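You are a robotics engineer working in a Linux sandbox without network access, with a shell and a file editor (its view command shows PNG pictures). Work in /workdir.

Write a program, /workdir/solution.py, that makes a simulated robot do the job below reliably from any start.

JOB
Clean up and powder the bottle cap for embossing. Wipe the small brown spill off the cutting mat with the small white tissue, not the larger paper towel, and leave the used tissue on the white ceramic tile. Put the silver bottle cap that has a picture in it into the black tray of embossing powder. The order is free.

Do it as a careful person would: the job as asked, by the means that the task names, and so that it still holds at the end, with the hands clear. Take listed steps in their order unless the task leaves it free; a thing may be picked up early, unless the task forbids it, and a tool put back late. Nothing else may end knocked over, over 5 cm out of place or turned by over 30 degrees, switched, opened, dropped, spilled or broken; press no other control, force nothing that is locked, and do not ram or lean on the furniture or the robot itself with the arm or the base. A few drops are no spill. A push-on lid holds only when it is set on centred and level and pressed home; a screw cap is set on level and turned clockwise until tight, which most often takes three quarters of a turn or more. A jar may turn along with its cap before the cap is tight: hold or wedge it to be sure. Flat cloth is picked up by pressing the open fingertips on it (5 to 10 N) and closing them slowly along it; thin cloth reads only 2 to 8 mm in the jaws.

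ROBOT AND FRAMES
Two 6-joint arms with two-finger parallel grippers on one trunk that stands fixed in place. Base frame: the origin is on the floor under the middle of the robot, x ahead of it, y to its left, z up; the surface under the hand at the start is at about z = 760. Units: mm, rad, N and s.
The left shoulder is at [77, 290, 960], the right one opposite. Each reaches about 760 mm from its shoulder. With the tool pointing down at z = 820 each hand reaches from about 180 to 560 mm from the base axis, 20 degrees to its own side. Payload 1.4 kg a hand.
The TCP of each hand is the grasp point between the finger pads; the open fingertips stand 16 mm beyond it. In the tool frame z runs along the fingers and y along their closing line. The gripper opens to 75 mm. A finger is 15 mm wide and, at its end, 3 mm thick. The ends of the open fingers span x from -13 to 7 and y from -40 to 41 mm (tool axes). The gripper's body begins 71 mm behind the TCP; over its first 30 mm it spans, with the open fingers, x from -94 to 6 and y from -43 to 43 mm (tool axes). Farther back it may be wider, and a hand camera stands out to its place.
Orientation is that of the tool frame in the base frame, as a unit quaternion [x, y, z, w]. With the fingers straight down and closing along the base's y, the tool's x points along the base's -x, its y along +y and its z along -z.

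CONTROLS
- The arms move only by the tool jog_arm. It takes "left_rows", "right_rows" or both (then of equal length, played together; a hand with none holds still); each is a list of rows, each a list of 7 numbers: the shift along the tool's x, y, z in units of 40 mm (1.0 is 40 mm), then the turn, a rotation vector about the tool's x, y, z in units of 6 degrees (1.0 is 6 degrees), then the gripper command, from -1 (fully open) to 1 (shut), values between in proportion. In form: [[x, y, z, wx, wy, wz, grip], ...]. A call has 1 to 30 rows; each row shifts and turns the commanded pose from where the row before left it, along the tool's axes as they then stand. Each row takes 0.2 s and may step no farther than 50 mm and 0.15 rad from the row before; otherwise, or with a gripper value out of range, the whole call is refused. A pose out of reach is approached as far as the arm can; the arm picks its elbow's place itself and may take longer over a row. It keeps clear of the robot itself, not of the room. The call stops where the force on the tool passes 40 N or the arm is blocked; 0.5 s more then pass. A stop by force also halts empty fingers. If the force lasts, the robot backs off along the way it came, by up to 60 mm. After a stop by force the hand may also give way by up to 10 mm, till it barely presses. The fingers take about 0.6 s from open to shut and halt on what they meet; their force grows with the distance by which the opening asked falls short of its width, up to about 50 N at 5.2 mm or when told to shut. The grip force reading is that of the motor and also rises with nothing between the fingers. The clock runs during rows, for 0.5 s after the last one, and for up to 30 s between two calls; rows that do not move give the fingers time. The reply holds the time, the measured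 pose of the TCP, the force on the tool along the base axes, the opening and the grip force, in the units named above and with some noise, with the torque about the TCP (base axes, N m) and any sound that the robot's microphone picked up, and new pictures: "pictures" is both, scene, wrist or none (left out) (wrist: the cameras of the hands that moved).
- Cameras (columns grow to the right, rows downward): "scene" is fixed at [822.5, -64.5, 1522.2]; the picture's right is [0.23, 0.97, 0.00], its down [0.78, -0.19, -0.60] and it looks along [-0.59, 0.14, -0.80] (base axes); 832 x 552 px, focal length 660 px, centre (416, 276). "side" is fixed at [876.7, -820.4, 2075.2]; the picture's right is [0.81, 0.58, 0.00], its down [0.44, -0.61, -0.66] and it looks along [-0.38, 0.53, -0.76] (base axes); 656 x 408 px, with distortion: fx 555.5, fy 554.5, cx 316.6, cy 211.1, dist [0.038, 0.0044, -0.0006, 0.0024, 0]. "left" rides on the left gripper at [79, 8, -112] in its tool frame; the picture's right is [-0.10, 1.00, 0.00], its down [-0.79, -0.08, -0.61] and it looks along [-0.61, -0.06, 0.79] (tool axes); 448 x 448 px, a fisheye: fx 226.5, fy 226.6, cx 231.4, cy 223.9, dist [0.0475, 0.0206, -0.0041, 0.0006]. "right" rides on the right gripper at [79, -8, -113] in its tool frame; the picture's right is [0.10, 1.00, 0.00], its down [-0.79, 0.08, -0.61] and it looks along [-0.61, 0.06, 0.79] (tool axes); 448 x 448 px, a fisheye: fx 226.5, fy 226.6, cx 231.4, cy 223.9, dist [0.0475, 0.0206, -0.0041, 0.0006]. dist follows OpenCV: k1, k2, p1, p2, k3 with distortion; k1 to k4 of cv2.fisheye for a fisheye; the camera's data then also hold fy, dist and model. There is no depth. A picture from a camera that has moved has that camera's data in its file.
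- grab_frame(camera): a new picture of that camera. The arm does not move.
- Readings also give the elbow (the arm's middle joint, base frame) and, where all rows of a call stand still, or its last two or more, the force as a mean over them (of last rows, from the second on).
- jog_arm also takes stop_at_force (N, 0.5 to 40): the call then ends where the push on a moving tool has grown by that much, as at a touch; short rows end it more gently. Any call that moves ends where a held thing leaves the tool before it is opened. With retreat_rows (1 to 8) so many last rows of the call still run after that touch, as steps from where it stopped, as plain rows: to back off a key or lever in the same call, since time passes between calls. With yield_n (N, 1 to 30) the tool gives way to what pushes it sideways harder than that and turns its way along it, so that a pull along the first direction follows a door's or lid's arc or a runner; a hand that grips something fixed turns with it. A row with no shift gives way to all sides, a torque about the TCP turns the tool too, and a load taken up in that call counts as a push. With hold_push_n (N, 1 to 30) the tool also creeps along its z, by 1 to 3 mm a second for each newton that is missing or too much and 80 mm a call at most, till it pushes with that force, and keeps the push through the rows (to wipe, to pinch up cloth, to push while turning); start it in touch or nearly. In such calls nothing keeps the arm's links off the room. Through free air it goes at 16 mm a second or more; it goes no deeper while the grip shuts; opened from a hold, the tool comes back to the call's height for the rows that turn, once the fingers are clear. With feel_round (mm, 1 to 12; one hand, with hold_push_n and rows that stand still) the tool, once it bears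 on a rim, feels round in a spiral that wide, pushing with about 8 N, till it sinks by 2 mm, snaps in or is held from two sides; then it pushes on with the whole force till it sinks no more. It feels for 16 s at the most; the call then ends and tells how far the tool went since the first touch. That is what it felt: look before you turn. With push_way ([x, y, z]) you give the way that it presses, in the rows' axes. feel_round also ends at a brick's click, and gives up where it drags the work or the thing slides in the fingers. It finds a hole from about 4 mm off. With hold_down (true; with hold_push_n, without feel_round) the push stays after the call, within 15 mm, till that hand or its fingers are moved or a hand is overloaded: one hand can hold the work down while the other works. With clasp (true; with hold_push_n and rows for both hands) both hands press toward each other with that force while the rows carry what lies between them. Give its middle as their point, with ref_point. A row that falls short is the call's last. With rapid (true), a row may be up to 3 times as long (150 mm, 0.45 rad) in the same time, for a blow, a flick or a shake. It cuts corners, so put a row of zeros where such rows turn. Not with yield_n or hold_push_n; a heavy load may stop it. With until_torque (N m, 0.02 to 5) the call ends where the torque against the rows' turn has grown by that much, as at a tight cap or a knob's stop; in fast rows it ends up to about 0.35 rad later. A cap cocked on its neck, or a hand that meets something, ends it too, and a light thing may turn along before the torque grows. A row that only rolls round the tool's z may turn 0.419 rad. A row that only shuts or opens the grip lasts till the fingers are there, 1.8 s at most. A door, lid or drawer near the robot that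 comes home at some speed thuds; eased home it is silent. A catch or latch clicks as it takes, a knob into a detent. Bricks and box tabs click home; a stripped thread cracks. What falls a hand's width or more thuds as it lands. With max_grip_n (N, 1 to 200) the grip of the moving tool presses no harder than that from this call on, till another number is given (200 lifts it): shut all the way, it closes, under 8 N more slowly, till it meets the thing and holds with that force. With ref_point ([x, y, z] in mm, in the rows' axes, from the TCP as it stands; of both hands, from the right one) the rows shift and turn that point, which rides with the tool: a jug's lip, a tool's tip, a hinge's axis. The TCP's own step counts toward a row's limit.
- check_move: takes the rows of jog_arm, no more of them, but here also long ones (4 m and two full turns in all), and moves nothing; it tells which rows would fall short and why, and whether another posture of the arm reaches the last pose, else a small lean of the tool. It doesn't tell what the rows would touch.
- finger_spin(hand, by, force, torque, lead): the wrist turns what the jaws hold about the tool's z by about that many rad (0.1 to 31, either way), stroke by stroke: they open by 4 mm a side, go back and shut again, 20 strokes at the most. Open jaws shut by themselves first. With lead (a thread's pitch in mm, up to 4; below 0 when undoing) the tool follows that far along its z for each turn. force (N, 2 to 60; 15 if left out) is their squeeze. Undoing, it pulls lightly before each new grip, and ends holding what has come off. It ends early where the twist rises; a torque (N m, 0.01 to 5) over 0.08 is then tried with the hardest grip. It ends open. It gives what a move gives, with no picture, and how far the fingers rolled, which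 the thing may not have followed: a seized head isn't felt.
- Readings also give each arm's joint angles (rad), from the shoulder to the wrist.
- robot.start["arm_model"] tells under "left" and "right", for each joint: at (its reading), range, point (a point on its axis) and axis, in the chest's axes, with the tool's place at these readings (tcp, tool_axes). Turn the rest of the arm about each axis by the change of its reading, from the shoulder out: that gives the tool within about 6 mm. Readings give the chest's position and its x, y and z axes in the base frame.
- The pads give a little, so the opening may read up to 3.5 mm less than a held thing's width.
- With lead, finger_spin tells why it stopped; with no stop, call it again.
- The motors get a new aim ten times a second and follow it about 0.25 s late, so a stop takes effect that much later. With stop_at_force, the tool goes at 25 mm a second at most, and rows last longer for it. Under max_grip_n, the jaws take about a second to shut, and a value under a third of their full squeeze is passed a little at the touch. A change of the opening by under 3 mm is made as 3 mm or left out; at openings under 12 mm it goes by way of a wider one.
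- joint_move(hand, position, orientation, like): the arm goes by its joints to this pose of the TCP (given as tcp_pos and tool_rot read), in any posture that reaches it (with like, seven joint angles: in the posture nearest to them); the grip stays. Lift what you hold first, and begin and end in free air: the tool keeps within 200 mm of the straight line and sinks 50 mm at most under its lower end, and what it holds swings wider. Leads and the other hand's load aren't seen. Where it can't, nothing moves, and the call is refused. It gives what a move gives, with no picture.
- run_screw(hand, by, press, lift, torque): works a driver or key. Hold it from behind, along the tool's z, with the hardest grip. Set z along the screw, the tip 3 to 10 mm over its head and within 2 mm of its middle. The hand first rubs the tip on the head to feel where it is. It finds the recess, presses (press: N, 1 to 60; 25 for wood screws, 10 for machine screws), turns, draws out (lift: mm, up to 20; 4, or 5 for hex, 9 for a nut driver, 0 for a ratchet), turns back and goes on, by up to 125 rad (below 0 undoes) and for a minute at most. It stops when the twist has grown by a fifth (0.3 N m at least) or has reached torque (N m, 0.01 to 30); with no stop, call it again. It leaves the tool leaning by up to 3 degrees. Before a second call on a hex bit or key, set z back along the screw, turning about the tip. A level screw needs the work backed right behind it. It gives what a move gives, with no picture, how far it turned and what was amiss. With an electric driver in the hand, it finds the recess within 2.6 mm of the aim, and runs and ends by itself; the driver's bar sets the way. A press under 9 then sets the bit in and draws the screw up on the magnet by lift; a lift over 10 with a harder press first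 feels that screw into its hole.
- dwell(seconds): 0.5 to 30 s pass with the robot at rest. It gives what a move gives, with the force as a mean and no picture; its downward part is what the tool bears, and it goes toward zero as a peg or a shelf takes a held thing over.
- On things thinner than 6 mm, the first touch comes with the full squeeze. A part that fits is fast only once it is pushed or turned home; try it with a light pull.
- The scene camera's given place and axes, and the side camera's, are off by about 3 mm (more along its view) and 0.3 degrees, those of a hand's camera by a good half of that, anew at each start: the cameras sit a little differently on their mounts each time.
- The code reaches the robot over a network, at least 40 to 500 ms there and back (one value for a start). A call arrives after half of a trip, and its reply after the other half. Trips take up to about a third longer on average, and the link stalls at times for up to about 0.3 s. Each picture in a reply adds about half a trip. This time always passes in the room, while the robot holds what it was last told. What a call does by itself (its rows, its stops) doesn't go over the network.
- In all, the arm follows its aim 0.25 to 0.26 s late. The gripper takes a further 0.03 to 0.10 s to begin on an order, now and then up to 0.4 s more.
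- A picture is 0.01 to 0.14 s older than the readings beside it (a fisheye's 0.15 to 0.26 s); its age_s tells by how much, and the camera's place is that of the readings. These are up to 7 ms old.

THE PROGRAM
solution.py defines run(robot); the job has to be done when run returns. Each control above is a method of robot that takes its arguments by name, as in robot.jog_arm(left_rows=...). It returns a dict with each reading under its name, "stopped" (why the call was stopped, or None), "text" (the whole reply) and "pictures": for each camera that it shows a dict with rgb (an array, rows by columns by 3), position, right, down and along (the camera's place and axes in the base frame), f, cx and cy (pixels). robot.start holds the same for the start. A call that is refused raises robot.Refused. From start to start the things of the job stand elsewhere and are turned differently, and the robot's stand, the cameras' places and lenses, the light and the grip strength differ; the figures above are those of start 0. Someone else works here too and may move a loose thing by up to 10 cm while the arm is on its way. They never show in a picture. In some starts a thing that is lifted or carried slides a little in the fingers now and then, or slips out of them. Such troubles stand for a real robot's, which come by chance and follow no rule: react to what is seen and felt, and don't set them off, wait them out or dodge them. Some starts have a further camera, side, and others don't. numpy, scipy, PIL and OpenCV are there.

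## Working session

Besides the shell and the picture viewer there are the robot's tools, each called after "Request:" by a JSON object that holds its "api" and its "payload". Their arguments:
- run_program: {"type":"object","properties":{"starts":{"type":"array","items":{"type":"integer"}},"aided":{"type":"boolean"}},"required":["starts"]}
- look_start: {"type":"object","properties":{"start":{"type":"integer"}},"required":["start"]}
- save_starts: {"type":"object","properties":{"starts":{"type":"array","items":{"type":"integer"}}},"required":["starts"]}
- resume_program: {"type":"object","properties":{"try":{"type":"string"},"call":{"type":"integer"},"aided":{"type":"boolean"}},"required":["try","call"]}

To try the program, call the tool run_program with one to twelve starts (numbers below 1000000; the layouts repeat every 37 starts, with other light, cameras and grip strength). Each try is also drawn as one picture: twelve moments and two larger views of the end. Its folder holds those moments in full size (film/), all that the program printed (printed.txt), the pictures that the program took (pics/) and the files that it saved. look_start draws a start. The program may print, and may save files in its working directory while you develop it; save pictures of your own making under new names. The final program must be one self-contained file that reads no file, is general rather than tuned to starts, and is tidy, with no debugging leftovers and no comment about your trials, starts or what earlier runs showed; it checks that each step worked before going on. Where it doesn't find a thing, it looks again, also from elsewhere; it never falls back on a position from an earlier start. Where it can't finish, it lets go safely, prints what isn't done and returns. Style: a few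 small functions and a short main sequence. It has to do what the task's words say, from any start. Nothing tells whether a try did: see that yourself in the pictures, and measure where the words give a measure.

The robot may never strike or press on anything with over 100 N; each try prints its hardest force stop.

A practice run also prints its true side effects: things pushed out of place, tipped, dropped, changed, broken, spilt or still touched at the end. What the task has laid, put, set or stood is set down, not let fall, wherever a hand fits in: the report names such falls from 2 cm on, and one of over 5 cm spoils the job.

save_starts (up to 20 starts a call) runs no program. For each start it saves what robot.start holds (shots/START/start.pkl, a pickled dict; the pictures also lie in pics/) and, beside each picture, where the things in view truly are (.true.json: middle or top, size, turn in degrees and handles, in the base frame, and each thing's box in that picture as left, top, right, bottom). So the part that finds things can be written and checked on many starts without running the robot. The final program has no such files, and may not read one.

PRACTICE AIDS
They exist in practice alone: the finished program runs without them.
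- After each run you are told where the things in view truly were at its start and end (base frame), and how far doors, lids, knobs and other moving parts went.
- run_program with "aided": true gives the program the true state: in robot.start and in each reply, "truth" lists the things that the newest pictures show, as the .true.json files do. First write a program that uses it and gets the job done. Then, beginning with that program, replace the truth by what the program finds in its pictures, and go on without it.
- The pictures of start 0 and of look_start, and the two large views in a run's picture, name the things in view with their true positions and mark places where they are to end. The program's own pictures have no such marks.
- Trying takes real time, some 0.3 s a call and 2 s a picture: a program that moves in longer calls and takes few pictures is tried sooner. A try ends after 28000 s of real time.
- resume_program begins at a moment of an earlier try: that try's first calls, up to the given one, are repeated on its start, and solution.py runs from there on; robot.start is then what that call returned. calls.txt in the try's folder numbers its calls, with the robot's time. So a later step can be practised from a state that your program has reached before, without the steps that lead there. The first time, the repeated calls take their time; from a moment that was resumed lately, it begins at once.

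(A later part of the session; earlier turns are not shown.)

```bash
cd /workdir/dev; grep '^ *l \|^#[0-9 ]*l ' ../runs/016_start0/log.txt | head -14 | cut -c1-150; echo; grep '^ *l \|^#[0-9 ]*l ' ../runs/016_start5/log.txt | cut -c1-150; echo; grep '^ *r ' ../runs/016_start5/log.txt | tail -42 | cut -c1-140
```

```text
    l park/travel         t=3 at [277.7 449.3 962.4] [34.5 19.7  0.3] lag [-2.2 -0.8  0.4] F [-1.  -2.9 -1.4] gap 75.0 0.0 
    l locate/travel       t=125 at [418.6 183.1 883.1] [-17.8  19.9   0.3] lag [-2.6  4.   1.1] F [-4.7  2.  -1.5] gap 75.0 0.1 
#22 l locate              look at [414.9 188.9 878.9] [-18.9  23.5  -3.1] match 0.77 err [-4.5  7.1 -4.2] [-4.3 -2.4 -1. ]
    l park/travel         t=132 at [281.6 436.7 984.5] [34.3 19.6 -0.1] lag [  1.7 -13.4  22.5] F [-1.1 -2.6 -3. ] gap 75.0 0.0 
    l locate/travel       t=138 at [482.7  50.2 873.1] [-30.4  20.7   0.3] lag [ 5.5  3.3 -8.9] F [-11.    6.5  -3.1] gap 75.0 0.1 
#23 l pick/locate         look at [482.5  47.5 876. ] [-29.2  17.7   0.5] match 0.89 err [-3.9  3.9 -1.3] [-2.7  0.1  0.4]
    l pick/travel         t=140 at [525.2  28.7 823.9] [-30.3  20.2   0.2] lag [  3.2   1.7 -13.1] F [ 8.6 -5.5  0.2] gap 45.6 0.1 
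    l pick                t=141 at [521.1  30.6 811.9] [-30.5  19.3   0.1] lag [  2.3   5.3 -20.2] F [-4.8  2.1 -0.7] gap 45.6 0.1 
#24 l pick                look at [523.4  29.9 811.7] [-30.7  19.    0. ] match 0.81 err [-1.5  3.3 -1.5] [-2.6  0.3  0.1]
    l pick                t=142 at [522.5  26.8 800.6] [-31.1  20.1  -0.1] lag [  2.7   5.1 -17.6] F [ 6.3 -4.1  0.7] gap 45.6 0.1 
#25 l pick                look at [522.9  28.8 799.9] [-31.3  20.   -0.3] match 0.80 err [-1.   5.3 -2.2] [-2.8  0.6 -0. ]
    l pick                t=143 at [523.8  27.5 786.6] [-30.7  20.8  -0.3] lag [  4.5   5.6 -11. ] F [-1.7  2.3  1.5] gap 45.6 0.0 
#26 l pick                look at [524.   28.  787.2] [-30.8  20.8  -0.3] match 0.80 err [-0.8  5.8 -1.6] [-2.8  0.6 -0.1]
    l pick                t=145 at [524.4  27.1 774.7] [-30.4  20.6  -0.1] lag [ 6.9  5.8 -6.2] F [-0.1  1.1  1.6] gap 45.6 0.0 

    l park/travel         t=4 at [276.1 448.3 960.8] [34.5 19.6  0.1] lag [-4.1 -1.5 -1.2] F [-2.2 -3.2 -2.6] gap 75.0 0.0 
    l locate/travel       t=122 at [482.5 162.3 885.2] [-17.3  20.6   0.5] lag [0.3 3.3 3.2] F [-5.6  2.9  0.1] gap 75.0 0.0 
#22 l locate              look at [477.4 170.9 881.3] [-16.6  17.7   1.5] match 0.87 err [-4.4  8.  -3.9] [1.8 2.4 0.8]
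    l park/travel         t=130 at [278.6 454.4 939.7] [34.5 19.4  0.5] lag [ -1.6   4.6 -22.3] F [ 1.  -1.  -2.5] gap 75.0 0.0 
    l locate/travel       t=179 at [453.9 -41.1 891.2] [-40.5  20.5   0.4] lag [-1.3  3.1  9.2] F [-10.1   9.   -1.5] gap 75.0 0.1 
#36 l pick/locate         look at [453.9 -41.1 891.2] [-40.5  20.5   0.4] match 0.48 err [-4.4  8.  -3.9] [1.8 2.4 0.8]
    l pick/travel         t=181 at [486.2 -87.8 850.6] [-41.9  27.5   0.2] lag [ 0.2  2.2 13.6] F [1.7 0.6 1.8] gap 46.4 0.1 
    l pick                t=182 at [488.9 -91.8 823. ] [-42.3  27.5   0.3] lag [ 3.   0.3 17.7] F [-3.7  4.4  0.6] gap 46.4 0.1 
#37 l pick                look at [494.7 -96.8 816.5] [-42.5  27.1   1.6] match 0.62 err [  1.2   2.7 -10.4] [3.1 1.9 0.6]
    l pick                t=184 at [484.1 -90.6 777.7] [-43.   25.2  -0.1] lag [-3.7  1.1 -2.6] F [ 7.1 -7.  -1.3] gap 46.4 0.0 
#38 l pick                look at [483.1 -93.5 778.3] [-43.2  25.4   0.1] match 0.64 err [ 0.1 -0.2 -9.9] [3.1 1.7 0.4]
    l pick                t=185 at [490.4 -94.  781.3] [-42.8  27.1   0.1] lag [-3.3 -0.9 -1.3] F [ 5.8 -5.8  0.3] gap 46.4 0.1 
#39 l pick                look at [488.9 -93.6 779.4] [-42.9  26.9  -0.1] match 0.63 err [ -1.2   0.2 -11.8] [3.1 2.  0.3]
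    l pick                t=186 at [492.1 -92.9 775.5] [-42.5  27.7  -0.2] lag [-1.3 -1.8  4.2] F [ 1.7 -1.5  0.1] gap 46.4 0.0 
    l pick                t=187 at [491.8 -92.4 771. ] [-42.5  27.8  -0.1] lag [ 0.5 -2.2  5.1] F [ 5.6 -5.3  1.2] gap 46.4 0.0 
#40 l pick                look at [494.1 -91.4 772.5] [-42.3  28.   -0.1] match 0.63 err [  1.1   1.2 -10.2] [3.  1.9 0.5]
    l pick                t=188 at [491.4 -92.5 772. ] [-42.5  27.5  -0.1] lag [ 1.9 -2.8 11.2] F [-1.3  1.4  0. ] gap 46.4 0.1 
    l pick/press          t=190 at [490.7 -92.1 762.8] [-42.4  28.1  -0. ] lag [ 5.5 -6.2 20.9] F [ 6.5 -5.5  4.3] gap 46.4 0.1 
    l pick/press          t=191 at [490.7 -92.  762.1] [-42.4  28.5   0. ] lag [ 7.5 -8.  29.5] F [ 3.6 -4.9  7.5] gap 46.4 0.0 
#41 l pick                look at [490.9 -90.7 762.6] [-42.4  28.5   0. ] match 0.65 err [ 1.2  2.5 -9.7] [3.  1.9 0.6]
    l pick                t=195 at [493.4 -93.6 762.9] [-42.4  29.8   0. ] lag [ 10.  -10.9  29.7] F [0.1 1.4 5.3] gap 28.9 17.0 
#42 l pick                look at [493.8 -93.6 762.8] [-42.4  29.8  -0. ] match 0.65 err [ 1.7  2.6 -9.7] [3.  1.9 0.6]
    l pick/travel         t=198 at [493.5 -91.8 838.5] [-42.3  27.2  -0. ] lag [-0.4  1.7  4.5] F [-2.5  3.8 -1.2] gap 28.8 16.8 
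    l pick/travel         t=199 at [487.4 -89.1 820.6] [-42.6  26.6   0.1] lag [-2.6  2.9 -3.4] F [11.9 -9.4 -0.2] gap 28.8 16.6 
#43 l pick                look at [487.2 -90.6 820.3] [-42.6  26.5   0.1] match 0.70 err [  1.4   1.1 -10. ] [3.  1.9 0.6]
    l put/travel          t=203 at [519.3 148.8 816. ] [-18.1  19.4   0.3] lag [  0.6  -1.4 -11. ] F [-2.9  0.6 -1.3] gap 28.8 15.9 
#44 l put                 look at [508.5 153.6 827. ] [-18.1  23.6  -0.3] match 0.81 err [-10.5   6.5   1. ] [ 1.2 -1.9  0.7]
    l put                 t=205 at [523.3 148.1 832.5] [-18.1  21.2  -0.2] lag [ 1.  -1.  -2.4] F [-7.4  2.5 -0.3] gap 28.8 17.1 
#45 l put                 look at [522.7 147.8 838.8] [-17.7  19.8   2.4] match 0.80 err [-10.9   5.3   7.3] [ 4.1 -1.3  1. ]
    l put                 t=206 at [523.3 144.7 826.8] [-18.3  19.4   0.5] lag [ 0.  -2.6  0.4] F [-4.5  0.9  0.7] gap 28.8 16.6 
    l put/set_down        t=208 at [526.6 144.1 796.9] [-18.2  20.    0.4] lag [ 2.6 -5.5  3.3] F [ 0.7 -0.6  1.9] gap 28.8 17.2 
    l put/set_down        t=209 at [526.4 144.7 779.7] [-18.3  20.4   0.5] lag [ 4.9 -8.   6. ] F [ 0.1 -1.7  3.9] gap 28.8 16.3 
#46 l put/set_down        look at [526.4 144.7 779.7] [-18.3  20.4   0.5] match 0.56 err [-10.9   5.3   7.3] [ 4.1 -1.3  1. ]
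    l set_down/press      t=210 at [526.7 144.4 777.8] [-18.2  21.    0.5] lag [ 9.  -9.5 17.1] F [ 4.6 -2.9  7.1] gap 28.6 16.3 
    l set_down/press      t=212 at [527.1 144.1 777.5] [-18.3  21.5   0.5] lag [ 10.8 -10.3  21.8] F [ 3.1 -1.6  7.6] gap 28.6 15.9 
    l set_down/press      t=213 at [527.6 143.9 777. ] [-18.4  22.    0.6] lag [ 12.7 -11.   26.3] F [ 1.3 -0.6 10.5] gap 28.6 15.9 
    l set_down/press      t=214 at [527.9 143.5 776.6] [-18.3  22.3   0.5] lag [ 14.4 -11.8  30.9] F [ 1.6 -0.8 11.3] gap 28.6 16.1 
#47 l put/set_down        look at [532.6 146.6 776.7] [-18.8  21.    0. ] match 0.67 err [-5.8  8.4  7.4] [4.1 0.1 0.5]
    l put/set_down        t=216 at [532.3 146.4 780.5] [-18.9  21.    0. ] lag [ 13.7 -12.   34.7] F [ 0.3 -0.4  1.4] gap 49.6 0.1  row 1 (row 1: the 
#48 l put/set_down        look at [532.3 146.4 780.5] [-18.9  21.    0. ] match 0.42 err [-5.8  8.4  7.4] [4.1 0.1 0.5]
    l set_down/travel     t=219 at [523.3 148.3 820.5] [-18.9  19.9   0.1] lag [ -9.    1.9 -13.5] F [ 4.6 -1.1 -2.5] gap 49.6 0.0 
    l set_down/travel     t=220 at [517.2 150.2 844.2] [-18.5  22.6   0.3] lag [-6.8  3.1 -7.8] F [ 8.6 -2.7 -0.6] gap 49.6 0.1 
#49 l put/set_down        look at [517.2 150.2 844.2] [-18.5  22.6   0.3] match 0.49 err [-5.8  8.4  7.4] [4.1 0.1 0.5]
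    l park/travel         t=224 at [269.3 459.3 916.8] [34.6 21.7 -1.8] lag [0. 0. 0.] F [ 0.  -0.8 -2.7] gap 49.6 0.0 

    r wipe                t=62 at [ 444.9 -119.5  771.9] [24.9 20.2  0. ] lag [4.9 2.8 8.5] F [ 0.2 -0.2  2.7] gap 1.6 20.0 
    r wipe                t=62 at [ 443.5 -120.7  767. ] [24.9 19.6  0.1] lag [3.7 3.4 7.4] F [-1.2 -0.4  1.5] gap 1.6 19.7 
    r wipe                t=64 at [ 434.3 -102.7  766.9] [25.5 19.5  0.4] lag [3.3 2.8 7.3] F [-1.  -1.8  0.7] gap 1.6 20.0 
    r wipe                t=67 at [ 450.1 -137.8  765.5] [25.  19.5  0.1] lag [2.1 4.  5.9] F [-1.9 -0.6  1. ] gap 1.6 19.5 
    r wipe                t=69 at [ 434.2 -103.2  765.9] [25.5 19.3  0.2] lag [3.1 2.3 6.3] F [-0.5 -1.4  0.6] gap 1.6 20.1 
    r wipe                t=72 at [ 450.1 -137.1  765.4] [25.1 19.5  0.1] lag [2.1 4.7 5.8] F [-2.1 -0.2  2. ] gap 1.6 20.2 
    r wipe                t=74 at [ 443.  -121.1  765.7] [25.4 19.4  0.4] lag [3.5 2.5 6.1] F [ 0.8 -0.6  1. ] gap 1.6 20.0 
    r wipe                t=74 at [ 445.3 -120.8  764.9] [24.7 20.1  0.1] lag [4.1 3.  6.1] F [-2.8 -2.4  0.9] gap 1.6 19.3 
    r inspect/travel      t=97 at [ 443.2 -122.7  829.5] [24.5 18.7  0. ] lag [-2.1 -1.9 -4.5] F [-1.7 -0.5 -2.1] gap 1.6 19.5 
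    r inspect/travel      t=98 at [ 473.8 -110.   853.1] [24.6 20.2 -0.1] lag [ 0.1 -2.3  6.1] F [-7.1 -2.8 -1.3] gap 1.6 19.7 
    r put/travel          t=102 at [ 302.9 -184.6  826.1] [24.7 19.5 -0.1] lag [-0.3  4.4 -0.9] F [ 3.3  1.9 -0.2] gap 1.6 19.9 
    r put                 t=103 at [ 292.5 -201.7  823.4] [22.7 20.  -0.2] lag [-1.   4.3 -1.4] F [ 2.6  2.2 -0.3] gap 1.6 19.6 
    r put                 t=104 at [ 292.9 -202.4  823.1] [22.7 20.  -0.2] lag [-1.3  4.4 -2.3] F [ 2.3  1.8 -1.2] gap 1.6 20.3 
    r put/set_down        t=106 at [ 295.6 -201.   796.3] [22.7 20.8 -0.2] lag [1.1 6.  2.1] F [-0.1 -0.4  1.8] gap 1.6 19.6 
    r put/set_down        t=107 at [ 292.8 -201.3  774. ] [22.9 20.8 -0.1] lag [0.7 7.3 1.1] F [0.4 0.6 3.1] gap 1.6 19.7 
    r set_down/press      t=109 at [ 291.9 -201.1  765.2] [22.9 21.  -0.1] lag [3.4 8.9 5.3] F [-1.3 -0.3  7.9] gap 1.6 20.2 
    r set_down/press      t=110 at [ 292.4 -200.9  765.1] [22.9 21.3 -0.1] lag [ 6.4 10.2 14. ] F [-0.2 -1.  10.2] gap 1.6 19.9  row 1 (row 
    r put/set_down        t=111 at [ 295.3 -200.   765.3] [23.  21.9  0. ] lag [ 9.2 11.1 14.1] F [-1.4 -1.4  6.9] gap 27.4 0.0 
    r set_down/travel     t=114 at [ 294.5 -198.2  838.1] [23.1 19.9  0. ] lag [-0.8  1.8  4.1] F [-0.2 -0.8 -2.2] gap 27.6 0.0 
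    r set_down/travel     t=115 at [ 291.4 -200.2  855.4] [22.9 19.3  0. ] lag [-1.8  2.3  3.4] F [-0.3 -0.8 -4. ] gap 27.6 0.0 
    r park/travel         t=118 at [ 274.1 -450.3  954.5] [-33.9  20.   -0.3] lag [-6.1 -0.1 -7.5] F [-3.   3.5 -4.1] gap 27.6 0.0 
    r locate/travel       t=134 at [ 497.5 -199.1  891. ] [13.2 20.5 -0. ] lag [ 2.  -6.1  9. ] F [-8.4 -2.5 -3.2] gap 27.6 0.0 
    r pick/travel         t=136 at [ 547.9 -185.8  849.3] [13.1 20.4  0. ] lag [ 2.9 -4.8 12.3] F [-11.4  -2.9  -1.4] gap 45.8 0.1 
    r pick                t=137 at [ 547.6 -179.8  822.5] [14.3 20.4  0.1] lag [ 5.5 -3.6 15.8] F [4.5 1.4 2. ] gap 45.8 0.2 
    r pick                t=139 at [ 546.7 -177.9  798.5] [14.  19.9 -0.1] lag [ 7.  -1.6 16.4] F [ 0.4 -0.3  1.5] gap 45.8 0.0 
    r pick                t=140 at [ 545.4 -178.6  779.8] [14.1 20.  -0.1] lag [ 7.4 -0.1 16.1] F [ 1.2 -0.2  1.6] gap 45.8 0.1 
    r pick                t=142 at [ 544.1 -179.   768.1] [13.8 19.7  0. ] lag [ 6.5  0.9 14.2] F [-0.2 -1.   2.5] gap 45.8 0.0 
    r pick                t=143 at [ 545.  -180.   766.5] [13.7 19.9 -0.1] lag [ 6.6  0.8 14.7] F [4.2 1.1 0.7] gap 45.8 0.0 
    r pick/press          t=144 at [ 544.4 -179.2  760.1] [13.7 20.5 -0.1] lag [11.5  3.  27.3] F [4.5 0.1 7.5] gap 45.6 0.1 
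    r pick/press          t=145 at [ 544.1 -178.8  759.6] [13.9 21.  -0. ] lag [13.1  3.9 33.2] F [2.  0.1 8.5] gap 45.6 0.1 
    r pick                t=149 at [ 545.2 -177.8  761. ] [13.7 21.7  0. ] lag [14.4  4.4 33.1] F [-2.3 -1.5  7.8] gap 31.2 18.8 
    r pick/travel         t=152 at [ 544.3 -180.5  830.6] [13.4 18.3 -0. ] lag [-1.  -3.2 -3.4] F [ 0.2  0.9 -2.1] gap 31.2 18.1 
    r pick/travel         t=153 at [ 547.1 -181.9  826.8] [13.9 19.3 -0.2] lag [ 2.1 -1.9  2.8] F [-0.9  0.4  0.5] gap 31.2 17.9 
    r travel              t=156 at [496.9 -77.9 828.7] [27.3 18.9 -0.2] lag [ 5.5 -2.5  4.7] F [-3.7 -1.9 -0.8] gap 31.2 17.9 
    r set_down            t=158 at [495.4 -72.4 802.4] [27.7 21.2 -0.9] lag [ 9.7  0.4 20.1] F [-0.4 -0.7  2. ] gap 31.2 18.1 
    r set_down            t=160 at [491.7 -73.  770.2] [27.7 21.2 -0.9] lag [10.   2.8 20.3] F [-1.1 -1.6  2.3] gap 31.2 18.3 
    r set_down/press      t=161 at [490.6 -74.9 760.8] [27.6 21.2 -1. ] lag [11.5  4.3 23.1] F [ 1.1 -1.2  4.3] gap 31.2 18.1 
    r set_down/press      t=163 at [490.3 -74.7 760.3] [27.6 21.7 -1. ] lag [13.9  5.8 32.8] F [4.1 0.9 8.9] gap 31.0 17.7 
    r set_down            t=164 at [494.3 -81.1 761. ] [26.5 21.9 -1.7] lag [17.5 -0.6 33. ] F [ 3.5 -0.8  8.3] gap 49.9 0.0 
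    r set_down/travel     t=167 at [497.7 -84.9 836.2] [26.6 19.6 -1.2] lag [ 2.9 -2.8  2.2] F [ 1.4  1.3 -2.8] gap 50.1 0.1 
    r set_down/travel     t=168 at [498.  -80.8 856.9] [27.2 19.2 -0.4] lag [ 6.5 -5.4  4.9] F [-3.2 -2.2 -3.6] gap 50.1 0.1 
    r park/travel         t=173 at [ 276.1 -451.5  950.9] [-34.5  19.6  -0.2] lag [ -4.1  -1.3 -11.1] F [ 0.7  0.9 -1.5] gap 50.1 0.1 
```

```bash
cd /workdir/dev && cat vis.py p_head.py p_det.py
```

```text
import itertools

import cv2
import numpy as np
from scipy.spatial.transform import Rotation

MAT_Z = 762.0
UP = np.array([0.0, 0.0, 1.0])


def project(pic, points):
    """Pixel coordinates of base-frame points."""
    d = np.asarray(points, float) - pic["position"]
    x, y, z = d @ pic["right"], d @ pic["down"], d @ pic["along"]
    k = pic.get("dist", np.zeros(5))
    if pic.get("model") == "fisheye":
        r = np.hypot(x, y) + 1e-9
        t = np.arctan2(r, z)
        s = t * np.polyval([*k[::-1], 1], t * t) / r
        u, v = x * s, y * s
    else:
        x, y = x / np.maximum(z, 1), y / np.maximum(z, 1)
        r2 = x * x + y * y
        s = 1 + r2 * (k[0] + r2 * (k[1] + r2 * k[4]))
        u = x * s + 2 * k[2] * x * y + k[3] * (r2 + 2 * x * x)
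        v = y * s + 2 * k[3] * x * y + k[2] * (r2 + 2 * y * y)
    return np.stack([pic["cx"] + pic["f"] * u, pic["cy"] + pic.get("fy", pic["f"]) * v], -1)


def plane(centre, half, z=MAT_Z):
    """A level square of points 1 mm apart; rows run along x, columns along y."""
    steps = np.arange(-half, half + 1)
    x, y = np.meshgrid(centre[0] + steps, centre[1] + steps, indexing="ij")
    return np.stack([x, y, np.full(x.shape, z)], -1)


def top_view(pic, points):
    """The picture resampled at these points; black where it shows nothing."""
    return cv2.remap(pic["rgb"], project(pic, points).astype(np.float32), None, cv2.INTER_CUBIC)


def displaced(pic, turn, pivot, shift):
    """The same picture with its camera turned about a pivot and shifted."""
    axes = {key: turn @ pic[key] for key in ("right", "down", "along")}
    return {**pic, **axes, "position": pivot + turn @ (pic["position"] - pivot) + shift}


def markings(view, blur):
    """The fine print and the coarse patches of a top view, free of shading; zero on dark things."""
    grey = np.log(view.astype(np.float32).mean(-1) + 8)
    fine = np.clip(grey - cv2.medianBlur((grey * 44).astype(np.uint8), 9) / np.float32(44), -0.12, 0.12)
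    lit = cv2.erode((grey > np.percentile(grey, 75) - 0.8).astype(np.uint8), np.ones((11, 11)))
    return [(cv2.GaussianBlur(g, (0, 0), blur) - cv2.GaussianBlur(g, (0, 0), 6)) * lit for g in (fine, grey)]


def search_alignment(pic, chart, centre):
    """Coarse camera pose: the turn, height and shift at which the mat best fits the chart."""
    wanted, points = markings(top_view(chart, plane(centre, 110)), 2), plane(centre, 85)
    best, best_score = pic, -np.inf
    for *angles, lift in itertools.product(*[(-6, -3, 0, 3, 6)] * 3, (-9, 0, 9)):
        guess = displaced(pic, Rotation.from_rotvec(angles, degrees=True).as_matrix(), centre, lift * UP)
        seen = markings(top_view(guess, points), 2)
        scores = sum(cv2.matchTemplate(a, b, cv2.TM_CCOEFF_NORMED) for a, b in zip(wanted, seen))
        if scores.max() > best_score:
            row, column = np.unravel_index(scores.argmax(), scores.shape)
            best, best_score = displaced(guess, np.eye(3), centre, [row - 25, column - 25, 0]), scores.max()
    return best


def refine_alignment(pic, chart, centre):
    """Fine camera pose by Gauss-Newton steps on the mat's print, and the correlation reached."""
    points = plane(centre, 90)
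    for blur in (2.5, 1.2):
        wanted = markings(top_view(chart, points), blur)[0]
        for _ in range(6):
            seen = markings(top_view(pic, points), blur)[0]
            used = cv2.erode((wanted * seen != 0).astype(np.uint8), np.ones((3, 3))) > 0
            if used.mean() < 0.15:
                return pic, 0.0
            gx, gy = (g[used] for g in np.gradient((wanted + seen) / 2))
            ray = points[used] - pic["position"]
            slope = np.stack([gx, gy, -(gx * ray[:, 0] + gy * ray[:, 1]) / ray[:, 2]], -1)
            jacobian = np.hstack([slope, np.cross(points[used] - centre, slope)])
            step = np.linalg.lstsq(jacobian, (seen - wanted)[used], rcond=None)[0]
            pic = displaced(pic, Rotation.from_rotvec(step[3:]).as_matrix(), centre, step[:3])
    return pic, np.corrcoef(wanted[used], seen[used])[0, 1]
from types import SimpleNamespace
TILE_Z = 767.0
POWDER_Z = 769.0
CLEAR = 62.0


# ---------------------------------------------------------------- finding things

def disc(radius):
    return cv2.getStructuringElement(cv2.MORPH_ELLIPSE, (2 * radius + 1, 2 * radius + 1))


def describe(outline, view, points):
    """Place, size and colour (relative to its surroundings) of one patch of a top view."""
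    x, y, w, h = cv2.boundingRect(outline)
    x0, y0 = max(x - 10, 0), max(y - 10, 0)
    crop = view[y0:y + h + 10, x0:x + w + 10] + 1.0
    mask = cv2.drawContours(np.zeros(crop.shape[:2], np.uint8), [outline - [x0, y0]], 0, 1, -1)
    inner, outer = crop[mask > 0], crop[cv2.dilate(mask, disc(8)) > cv2.dilate(mask, disc(3))]
    (column, row), sides, angle = cv2.minAreaRect(outline)
    return SimpleNamespace(
        at=points[0, 0] + [row, column, 0], length=max(sides), width=min(sides),
        yaw=90 * (sides[0] > sides[1]) - angle, fill=cv2.contourArea(outline) / np.prod(sides),
        tone=np.median(inner, 0) / np.median(outer, 0), seen=np.mean(outer.max(-1) > 1))


def patches(pic, points, areas, dark=False):
    """The pale (or dark) patches of a top view, cut out at a ladder of thresholds on brightness and on colour."""
    view = top_view(pic, points)
    red, _, blue = cv2.split(cv2.GaussianBlur(view + np.float32(1), (0, 0), 0.8))
    for channel, levels in ((blue, np.geomspace(12, 245, 36)), (blue / red, np.geomspace(0.3, 1.3, 28))):
        for level in levels:
            mask = cv2.morphologyEx(((channel > level) != dark).astype(np.uint8), cv2.MORPH_OPEN, disc(2))
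            for outline in cv2.findContours(mask, cv2.RETR_LIST, cv2.CHAIN_APPROX_NONE)[0]:
                inside = 0 < outline.min() and outline.max() < len(view) - 1
                if inside and areas[0] < -cv2.contourArea(outline, oriented=True) < areas[1]:
                    patch = describe(outline, view, points)
                    if patch.seen > 0.97:
                        yield patch


def steadiest(found):
    """The patch that comes out at the most thresholds, or None."""
    found = list(found)
    groups = [[p for p in found if np.linalg.norm(p.at - q.at) < 6] for q in found]
    group = max(groups, key=len, default=[])
    return group[len(group) // 2] if len(group) > 1 else None


def find_tissue(pic, near, reach):
    return steadiest(p for p in patches(pic, plane(near, reach + 45, MAT_Z + 1), (1500, 3600))
                     if 50 < p.length < 70 and 36 < p.width < 54 and p.fill > 0.78 and p.tone[2] > 1.5)


def find_tile(pic, near, reach):
    return steadiest(p for p in patches(pic, plane(near, reach + 80, TILE_Z), (7000, 13000))
                     if 88 < p.width and p.length < 115 and p.fill > 0.9 and 1.15 < p.tone[2] / p.tone[0] and 0.7 < p.tone[0] < 2.2)


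def find_tray(pic, near, reach):
    """The pale powder inside the black walls; its middle lies at half the walls' height."""
    return steadiest(p for p in patches(pic, plane(near, reach + 100, MAT_Z + 24), (6000, 18000))
                     if 105 < p.length < 170 and 65 < p.width < 125 and p.fill > 0.82 and p.tone[0] > 2.2)


def find_spill(pic, near, reach):
    return steadiest(p for p in patches(pic, plane(near, reach + 30), (150, 1500), dark=True)
                     if p.length < 50 and p.fill > 0.6 and p.tone[2] < 0.5 and p.tone[0] > 1.3 * p.tone[1]
                     and p.tone[1] > 1.25 * p.tone[2] and p.tone[0] < 0.85)


def ring_mean(image, inner, outer, sector=None):
    """Mean over a ring (or one eighth of it) around every pixel."""
    x, y = np.mgrid[-outer:outer + 1, -outer:outer + 1]
    kernel = (inner <= np.hypot(x, y)) & (np.hypot(x, y) <= outer)
    if sector is not None:
        kernel &= np.round(np.arctan2(y, x) * 4 / np.pi) % 8 == sector
    return cv2.filter2D(image, -1, kernel.astype(np.float32) / kernel.sum())


def find_cap(pic, near, reach):
    """A pale disc with a red picture in its middle, and darker ground all round it."""
    points = plane(near, reach + 25, MAT_Z + 2)
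    red, green, blue = cv2.split(np.log(top_view(pic, points).astype(np.float32) + 8))
    picture = ring_mean(red - green, 0, 8) - ring_mean(red - green, 12, 22)
    pale = np.sort([ring_mean(blue, 8, 13, s) - ring_mean(blue, 19, 24, s) for s in range(8)], 0)[1]
    fits = (picture > 0.15) & (pale > 0.1)
    if fits.sum() < 10:
        return None
    best = points[np.unravel_index(np.where(fits, picture + pale, -1).argmax(), fits.shape)]
    rim = ring_mean(blue - green, 11, 16) - ring_mean(blue - green, 18, 22)
    rim[np.linalg.norm(points - best, axis=-1) > 7] = -1
    return SimpleNamespace(at=points[np.unravel_index(rim.argmax(), rim.shape)], score=(picture[fits].max(), pale[fits].max(), fits.sum()))
```

```bash
cd /workdir/dev && cat p_hand.py m1.py devwrap.py lib.py full.py z.py
```

```text
# ---------------------------------------------------------------- moving a hand

TIP = np.array([6.0, 0.0, 16.0])


class Trouble(Exception):
    """A step has not worked."""


def tool_frame(yaw, lean):
    """Fingers down, leaning away along the heading `yaw`, with a level closing line (degrees)."""
    return Rotation.from_euler("ZY", [yaw, 180 - lean], degrees=True).as_matrix()


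def apart(a, b):
    return np.hypot(*(a - b)[:2])


class Hand:
    """One arm, steered by the point between its fingertips, in the frame of the chart."""

    def __init__(self, robot, name):
        self.robot, self.name, self.reading = robot, name, robot.start
        self.base = np.array(robot.start["arm_model"][name]["point"][0]) + robot.start["chest position"]
        self.chart, self.aligned, self.parked = None, False, False
        self.turn_error, self.shift_error = np.eye(3), np.zeros(3)
        self.aim, self.aim_frame = self.pose()
        self.gap, self.held = 75.0, None

    def read(self, key):
        return np.array(self.reading[f"{self.name}_{key}"], float)

    def pose(self):
        frame = self.turn_error @ Rotation.from_quat(self.read("tool_rot")).as_matrix()
        return self.read("tcp_pos") + self.shift_error + frame @ TIP, frame

    @property
    def tip(self):
        return self.pose()[0]

    def frame_for(self, point, twist=0.0):
        """The most upright tool frame in which the arm reaches the point without being stretched."""
        x, y, _ = point - self.base
        lean = np.interp(np.hypot(x, y), [545, 590, 635, 655], [20, 30, 40, 45])
        return tool_frame(np.degrees(np.arctan2(y, x)) + twist, lean)

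    def move(self, point=None, frame=None, gap=None, step=25.0, rows=1, rest=0, **options):
        """Take the command to this pose and opening along a straight line."""
        point = self.aim if point is None else np.asarray(point, float)
        frame = self.aim_frame if frame is None else frame
        gap = self.gap if gap is None else gap
        turn = Rotation.from_matrix(self.aim_frame.T @ frame).as_rotvec()
        count = int(np.ceil(max(np.linalg.norm(point - self.aim) / step, np.linalg.norm(turn) / 0.09, rows)))
        swing = TIP - Rotation.from_rotvec(turn / count).apply(TIP)
        plan = []
        for i, opening in enumerate(np.linspace(self.gap, gap, count + 1)[1:]):
            axes = self.aim_frame @ Rotation.from_rotvec(turn * i / count).as_matrix()
            shift = axes.T @ (point - self.aim) / count + swing
            plan.append([*shift / 40, *np.degrees(turn) / count / 6, 1 - opening / 37.5])
        plan = np.array(plan + [[0] * 6 + plan[-1][6:]] * rest).tolist()
        self.aim, self.aim_frame, self.gap, self.parked = point, frame, gap, False
        for first in range(0, len(plan), 30):
            self.reading = self.robot.jog_arm(**{f"{self.name}_rows": plan[first:first + 30]}, **options)
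            if self.reading["stopped"] or np.linalg.norm(self.tip - self.aim) > 45:
                self.aim, self.aim_frame = self.pose()
                self.check_hold()
                raise Trouble(f"the {self.name} arm was held up: {self.reading['stopped'] or 'out of reach'}")
        self.check_hold()

    def check_hold(self):
        if self.held and self.read("finger_gap") < self.held.thinnest:
            name, self.held = self.held.name, None
            raise Trouble(f"the {name} is not in the fingers")

    def settle(self, point, frame=None, within=np.inf):
        """Move the command by what the hand lacks of this pose, which takes up the joints' lag."""
        for _ in range(4):
            tip, now = self.pose()
            self.move(self.aim + point - tip, None if frame is None else frame @ now.T @ self.aim_frame, step=8)
            if np.linalg.norm(self.tip - point) < within:
                break

    def travel(self, point, height, **options):
        """Rise clear of everything on the table, then go to this height over the point."""
        goal = np.append(point[:2], MAT_Z + height)
        if self.tip[2] < MAT_Z + CLEAR - 10:
            self.move(np.append(self.tip[:2], MAT_Z + CLEAR + 10), step=10)
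        self.move(goal, self.frame_for(goal), step=15 if self.held else 25, **options)

    def park(self):
        """Out to the arm's own side, clear of the other arm and of the cameras' view."""
        if not self.parked:
            self.travel(self.base + [220, 150 * np.sign(self.base[1]), 0], 200)
            self.parked = True

    def press(self, surface, depth):
        """Go down till the fingertips rest on a surface at about this height and the command is `depth` beyond."""
        free_lag = (self.tip - self.aim)[2]
        way = UP + 0.3 * np.cross(self.aim_frame[:, 1], UP)
        for _ in range(8):
            pressed = (self.tip - self.aim)[2] - free_lag
            if pressed > depth - 1.5 and (self.tip[2] < surface + 5 or pressed > 24):
                break
            self.move(self.aim - max(depth + 1 - pressed, 5) * way, step=5, rest=1)
        if abs(self.tip[2] - surface) > 14:
            raise Trouble(f"the {self.name} hand did not come down where it should")

    def look(self):
        """A picture of the hand's camera; laying it over the chart tells where the hand truly is."""
        raw = self.robot.grab_frame(camera=self.name)["pictures"][self.name]
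        tcp = self.read("tcp_pos")
        pic = displaced(raw, self.turn_error, tcp, self.shift_error)
        centre = np.append((pic["position"] + self.tip)[:2] / 2, MAT_Z)
        fitted, match = refine_alignment(pic if self.aligned else search_alignment(pic, self.chart, centre), self.chart, centre)
        self.match = match
        if match < 0.6:
            return pic
        turn = Rotation.align_vectors(*([p[key] for key in ("right", "down", "along")] for p in (fitted, raw)))[0].as_matrix()
        shift = fitted["position"] + turn @ (tcp - raw["position"]) - tcp
        self.aim, self.aim_frame = self.aim + shift - self.shift_error, turn @ self.turn_error.T @ self.aim_frame
        self.turn_error, self.shift_error, self.aligned = turn, shift, True
        return fitted


def stain(pic, centre):
    """How much brown lies on the mat around a place, and where its middle is."""
    points = plane(centre, 45)
    red, _, blue = cv2.split(cv2.GaussianBlur(np.log(top_view(pic, points) + 4.0), (0, 0), 1.5))
    brown = red - blue - np.median(red - blue)
    brown *= (brown > 0.09) & (red < np.median(red) + 0.05) & (np.linalg.norm(points - centre, axis=-1) < 42)
    return brown.sum(), (np.tensordot(brown, points, 2) + centre) / (brown.sum() + 1)


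TISSUE = SimpleNamespace(name="tissue", find=find_tissue, opening=24, thinnest=0.6, thickest=12)
CAP = SimpleNamespace(name="cap", find=find_cap, opening=46, thinnest=24, thickest=37)
MIDDLE = np.array([480.0, 30.0, MAT_Z])
LOOKOUTS = [(500, -90), (490, 130), (380, -150), (400, 260), (580, 0)]


def choose(hands, point, left_reach=0):
    left, right = hands
    near = apart(point, left.base)
    hand, other = (left, right) if near < left_reach or 640 < apart(point, right.base) > near else (right, left)
    other.park()
    return hand


def views(hands):
    robot = hands[0].robot
    for hand in hands:
        hand.park()
    for camera in ("scene", "side"):
        if camera in robot.start["pictures"]:
            yield robot.grab_frame(camera=camera)["pictures"][camera]
    for x, y in LOOKOUTS:
        point = np.array([x, y, MAT_Z])
        hand = choose(hands, point, 500)
        hand.travel(point, 130)
        yield hand.look()


def locate(hands, find, left_reach):
    for pic in views(hands):
        guess = find(pic, MIDDLE, 330)
        if guess:
            hand = choose(hands, guess.at, left_reach)
            hand.travel(guess.at + 50 * (hand.base - guess.at) / apart(hand.base, guess.at), 120)
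            found = find(hand.look(), guess.at, 130)
            if found:
                return found.at
    raise Trouble(f"{find.__name__} failed")


def pick(hands, thing, left_reach):
    at = locate(hands, thing.find, left_reach)
    hand = choose(hands, at, left_reach)
    hand.travel(at, 75, gap=thing.opening)
    frame = hand.frame_for(at)
    for height in (55, 34):
        hand.settle(at + height * UP, frame)
        found = thing.find(hand.look(), at, 40)
        log('found', found and found.at - at)
        if found: at = found.at
    at = np.append(at[:2], MAT_Z)
    hand.settle(at + 18 * UP, frame); hand.look()
    hand.settle(at + 8 * UP, frame, within=3); hand.look()
    hand.settle(at + 4 * UP, frame)
    hand.press(MAT_Z, 18); hand.look(); log('target', at)
    hand.move(gap=0, rows=12, rest=2, max_grip_n=20); hand.look()
    hand.held = thing
    hand.travel(at, CLEAR); hand.look()
    return hand


def inspect(hand, spill):
    hand.travel(spill + 30 * (spill - hand.base) / apart(spill, hand.base), 85)
    return stain(hand.look(), spill)


def wipe(hand, spill):
    amount, at = inspect(hand, spill)
    V = 'ABCD'[int(hand.chart['position'][0] * 10) % 4]
    hand.travel(at, CLEAR)
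    frame = hand.frame_for(at); side = frame[:, 1]
    if V == 'D': at = at - 20 * side
    hand.settle(at + 25 * UP, frame); hand.look()
    hand.settle(at + 11 * UP, frame, within=3)
    hand.settle(at + dict(A=5, B=2, C=6, D=4)[V] * UP, frame); hand.look()
    start = hand.aim
    if V in 'AB': hand.robot.dwell(seconds=25)
    for d in dict(A=(20, -20, 20, -20, 0), B=(14, -14, 0), C=(20, -20, 20, -20, 0), D=(45, 20))[V]:
        hand.move(start + d * side, step=0.5 if V == 'D' else 4)
    if V == 'C':
        hand.settle(at + 3 * UP, frame); hand.robot.dwell(seconds=20)
    left, at = inspect(hand, spill)
    log('RES', V, len(LOG), round(left), round(amount), round(left / amount, 3), at - spill)


def put(hand, find, at, surface):
    hand.travel(at, CLEAR + 3)
    for _ in range(2):
        found = find(hand.look(), at, 130)
        log('found', found and found.at - at)
        if found: at = found.at
        hand.settle(np.append(at[:2], MAT_Z + CLEAR), hand.frame_for(at))
    set_down(hand, np.append(at[:2], surface))


def set_down(hand, at):
    hand.settle(at + 25 * UP); hand.settle(at + 8 * UP); hand.look()
    hand.press(at[2], 12); hand.look()
    opening, hand.held = hand.held.opening + 4, None
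    hand.move(gap=opening, rows=1, rest=2); hand.look()
    hand.travel(at, 90); hand.look()


def run(robot):
    hands = [Hand(robot, name) for name in ("left", "right")]
    chart = next(views(hands))
    for hand in hands:
        hand.chart = chart
    LOG.append(('chart', 'scene', None, None, {'pictures': {'scene': chart}}))
    tile = locate(hands, find_tile, 0)
    spill = locate(hands, find_spill, 0)
    hand = pick(hands, TISSUE, 0)
    wipe(hand, spill)
    put(hand, find_tile, tile, TILE_Z)
    tray = locate(hands, find_tray, 700)
    hand = pick(hands, CAP, 570)
    if hand is hands[1]:
        spot = spill + [45, 45, 0]
        hand.travel(spot, CLEAR); hand.look(); set_down(hand, spot)
        hand = pick(hands, CAP, 700)
    put(hand, find_tray, tray, POWDER_Z)
    LOG.append(('end', 'scene', None, None, {'pictures': {'scene': next(views(hands))}}))


# ---- development logging (not part of the final program)
import pickle, traceback
np.set_printoptions(precision=1, suppress=True, linewidth=200)
LOG = []; TXT = open('log.txt', 'w')
def log(*a): print(*a, file=TXT, flush=True)
def angles(R):
    a = Rotation.from_matrix(R @ np.diag([-1, 1, -1.])).as_euler('ZXY', degrees=True); return np.array([a[0], -a[2], a[1]])
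import sys
def _who():
    f = sys._getframe(2); n = []
    while f and f.f_code.co_name not in ('run',) and len(n) < 2:
        if f.f_code.co_name not in ('nudge', '_m', 'settle', '<genexpr>', '<lambda>'): n.append(f.f_code.co_name[:9])
        f = f.f_back
    return '/'.join(n[::-1])
_move, _look = Hand.move, Hand.look
def _m(s, *a, **k):
    try: return _move(s, *a, **k)
    finally: _ml(s)
def _ml(s):
    p, R = s.pose()
    log(f"    {s.name[0]} {_who():19s} t={s.reading['time']:.0f} at", p, angles(R), 'lag', p - s.aim, 'F', s.read('wrist_force'), 'gap', s.read('finger_gap'), s.read('gripper_force'), s.reading['stopped'] or '', *[v for k, v in s.reading.items() if 'reach' in k or 'short' in k or 'sound' in k or 'clear' in k])
def _l(s, *a, **k):
    pic = _look(s, *a, **k); p, R = s.pose()
    LOG.append((_who(), s.name, p, R, {'pictures': {s.name: pic}, s.name + '_tcp_pos': s.read('tcp_pos')}))
    log(f"#{len(LOG):<3d}{s.name[0]} {_who():19s} look at", p, angles(R), f'match {getattr(s,"match",-1):.2f} err', s.shift_error, Rotation.from_matrix(s.turn_error).as_rotvec(degrees=True))
    return pic
Hand.move, Hand.look = _m, _l
_run = run
def run(robot):
    try: _run(robot)
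    except Exception: log(traceback.format_exc()); raise
    finally: pickle.dump(LOG, open('log.pkl', 'wb'))
exec(''.join(open('/workdir/dev/'+f).read() for f in ('vis.py','p_head.py','p_det.py')))
import pickle, glob
from cam import grid, save, truth, load
np.set_printoptions(precision=2,suppress=True,linewidth=200)
def logs(run,s): return pickle.load(open(f'/workdir/runs/{run}_start{s}/log.pkl','rb'))
def P(l): return l[4]['pictures'][l[1]]
from cam import *
import sys
ims=[]
for a in sys.argv[2:]:
    s,ks=a.split(':')
    L=pickle.load(open(f'../runs/{sys.argv[1]}_start{s}/log.pkl','rb'))
    for k in ks.split(','):
        tag,n,p,R,r=L[int(k)-1]
        im=r['pictures'][n]['rgb']
        im=cv2.resize(im,(416,276)) if n in('scene','side') else im[20:296,16:432].copy()
        cv2.putText(im,f'{s}:{k} {tag}',(3,18),0,0.5,(255,255,0),1); ims.append(im)
save('h.png',grid(ims,3))
from vis import *
from cam import grid,save,truth
import pickle,glob,sys
ims=[]
for a in sys.argv[2:]:
    s,ks=a.split(':')
    L=pickle.load(open(f'../runs/{sys.argv[1]}_start{s}/log.pkl','rb'))
    T=truth(int(s)%37)
    c=np.array(T['small tissue']['centre'][:2])+[-113,22]
    for k in ks.split(','):
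        tag,n,p,R,r=L[int(k)-1]
        pts=plane(c,55); pts=cv2.resize(pts,None,fx=2.5,fy=2.5)
        im=top_view(r['pictures'][n],pts)
        im=np.clip(im*1.3,0,255).astype(np.uint8)
        cv2.putText(im,f'{s}:{k} {tag}',(3,18),0,0.5,(255,255,0),1); ims.append(im)
save('h.png',grid(ims,4))
```

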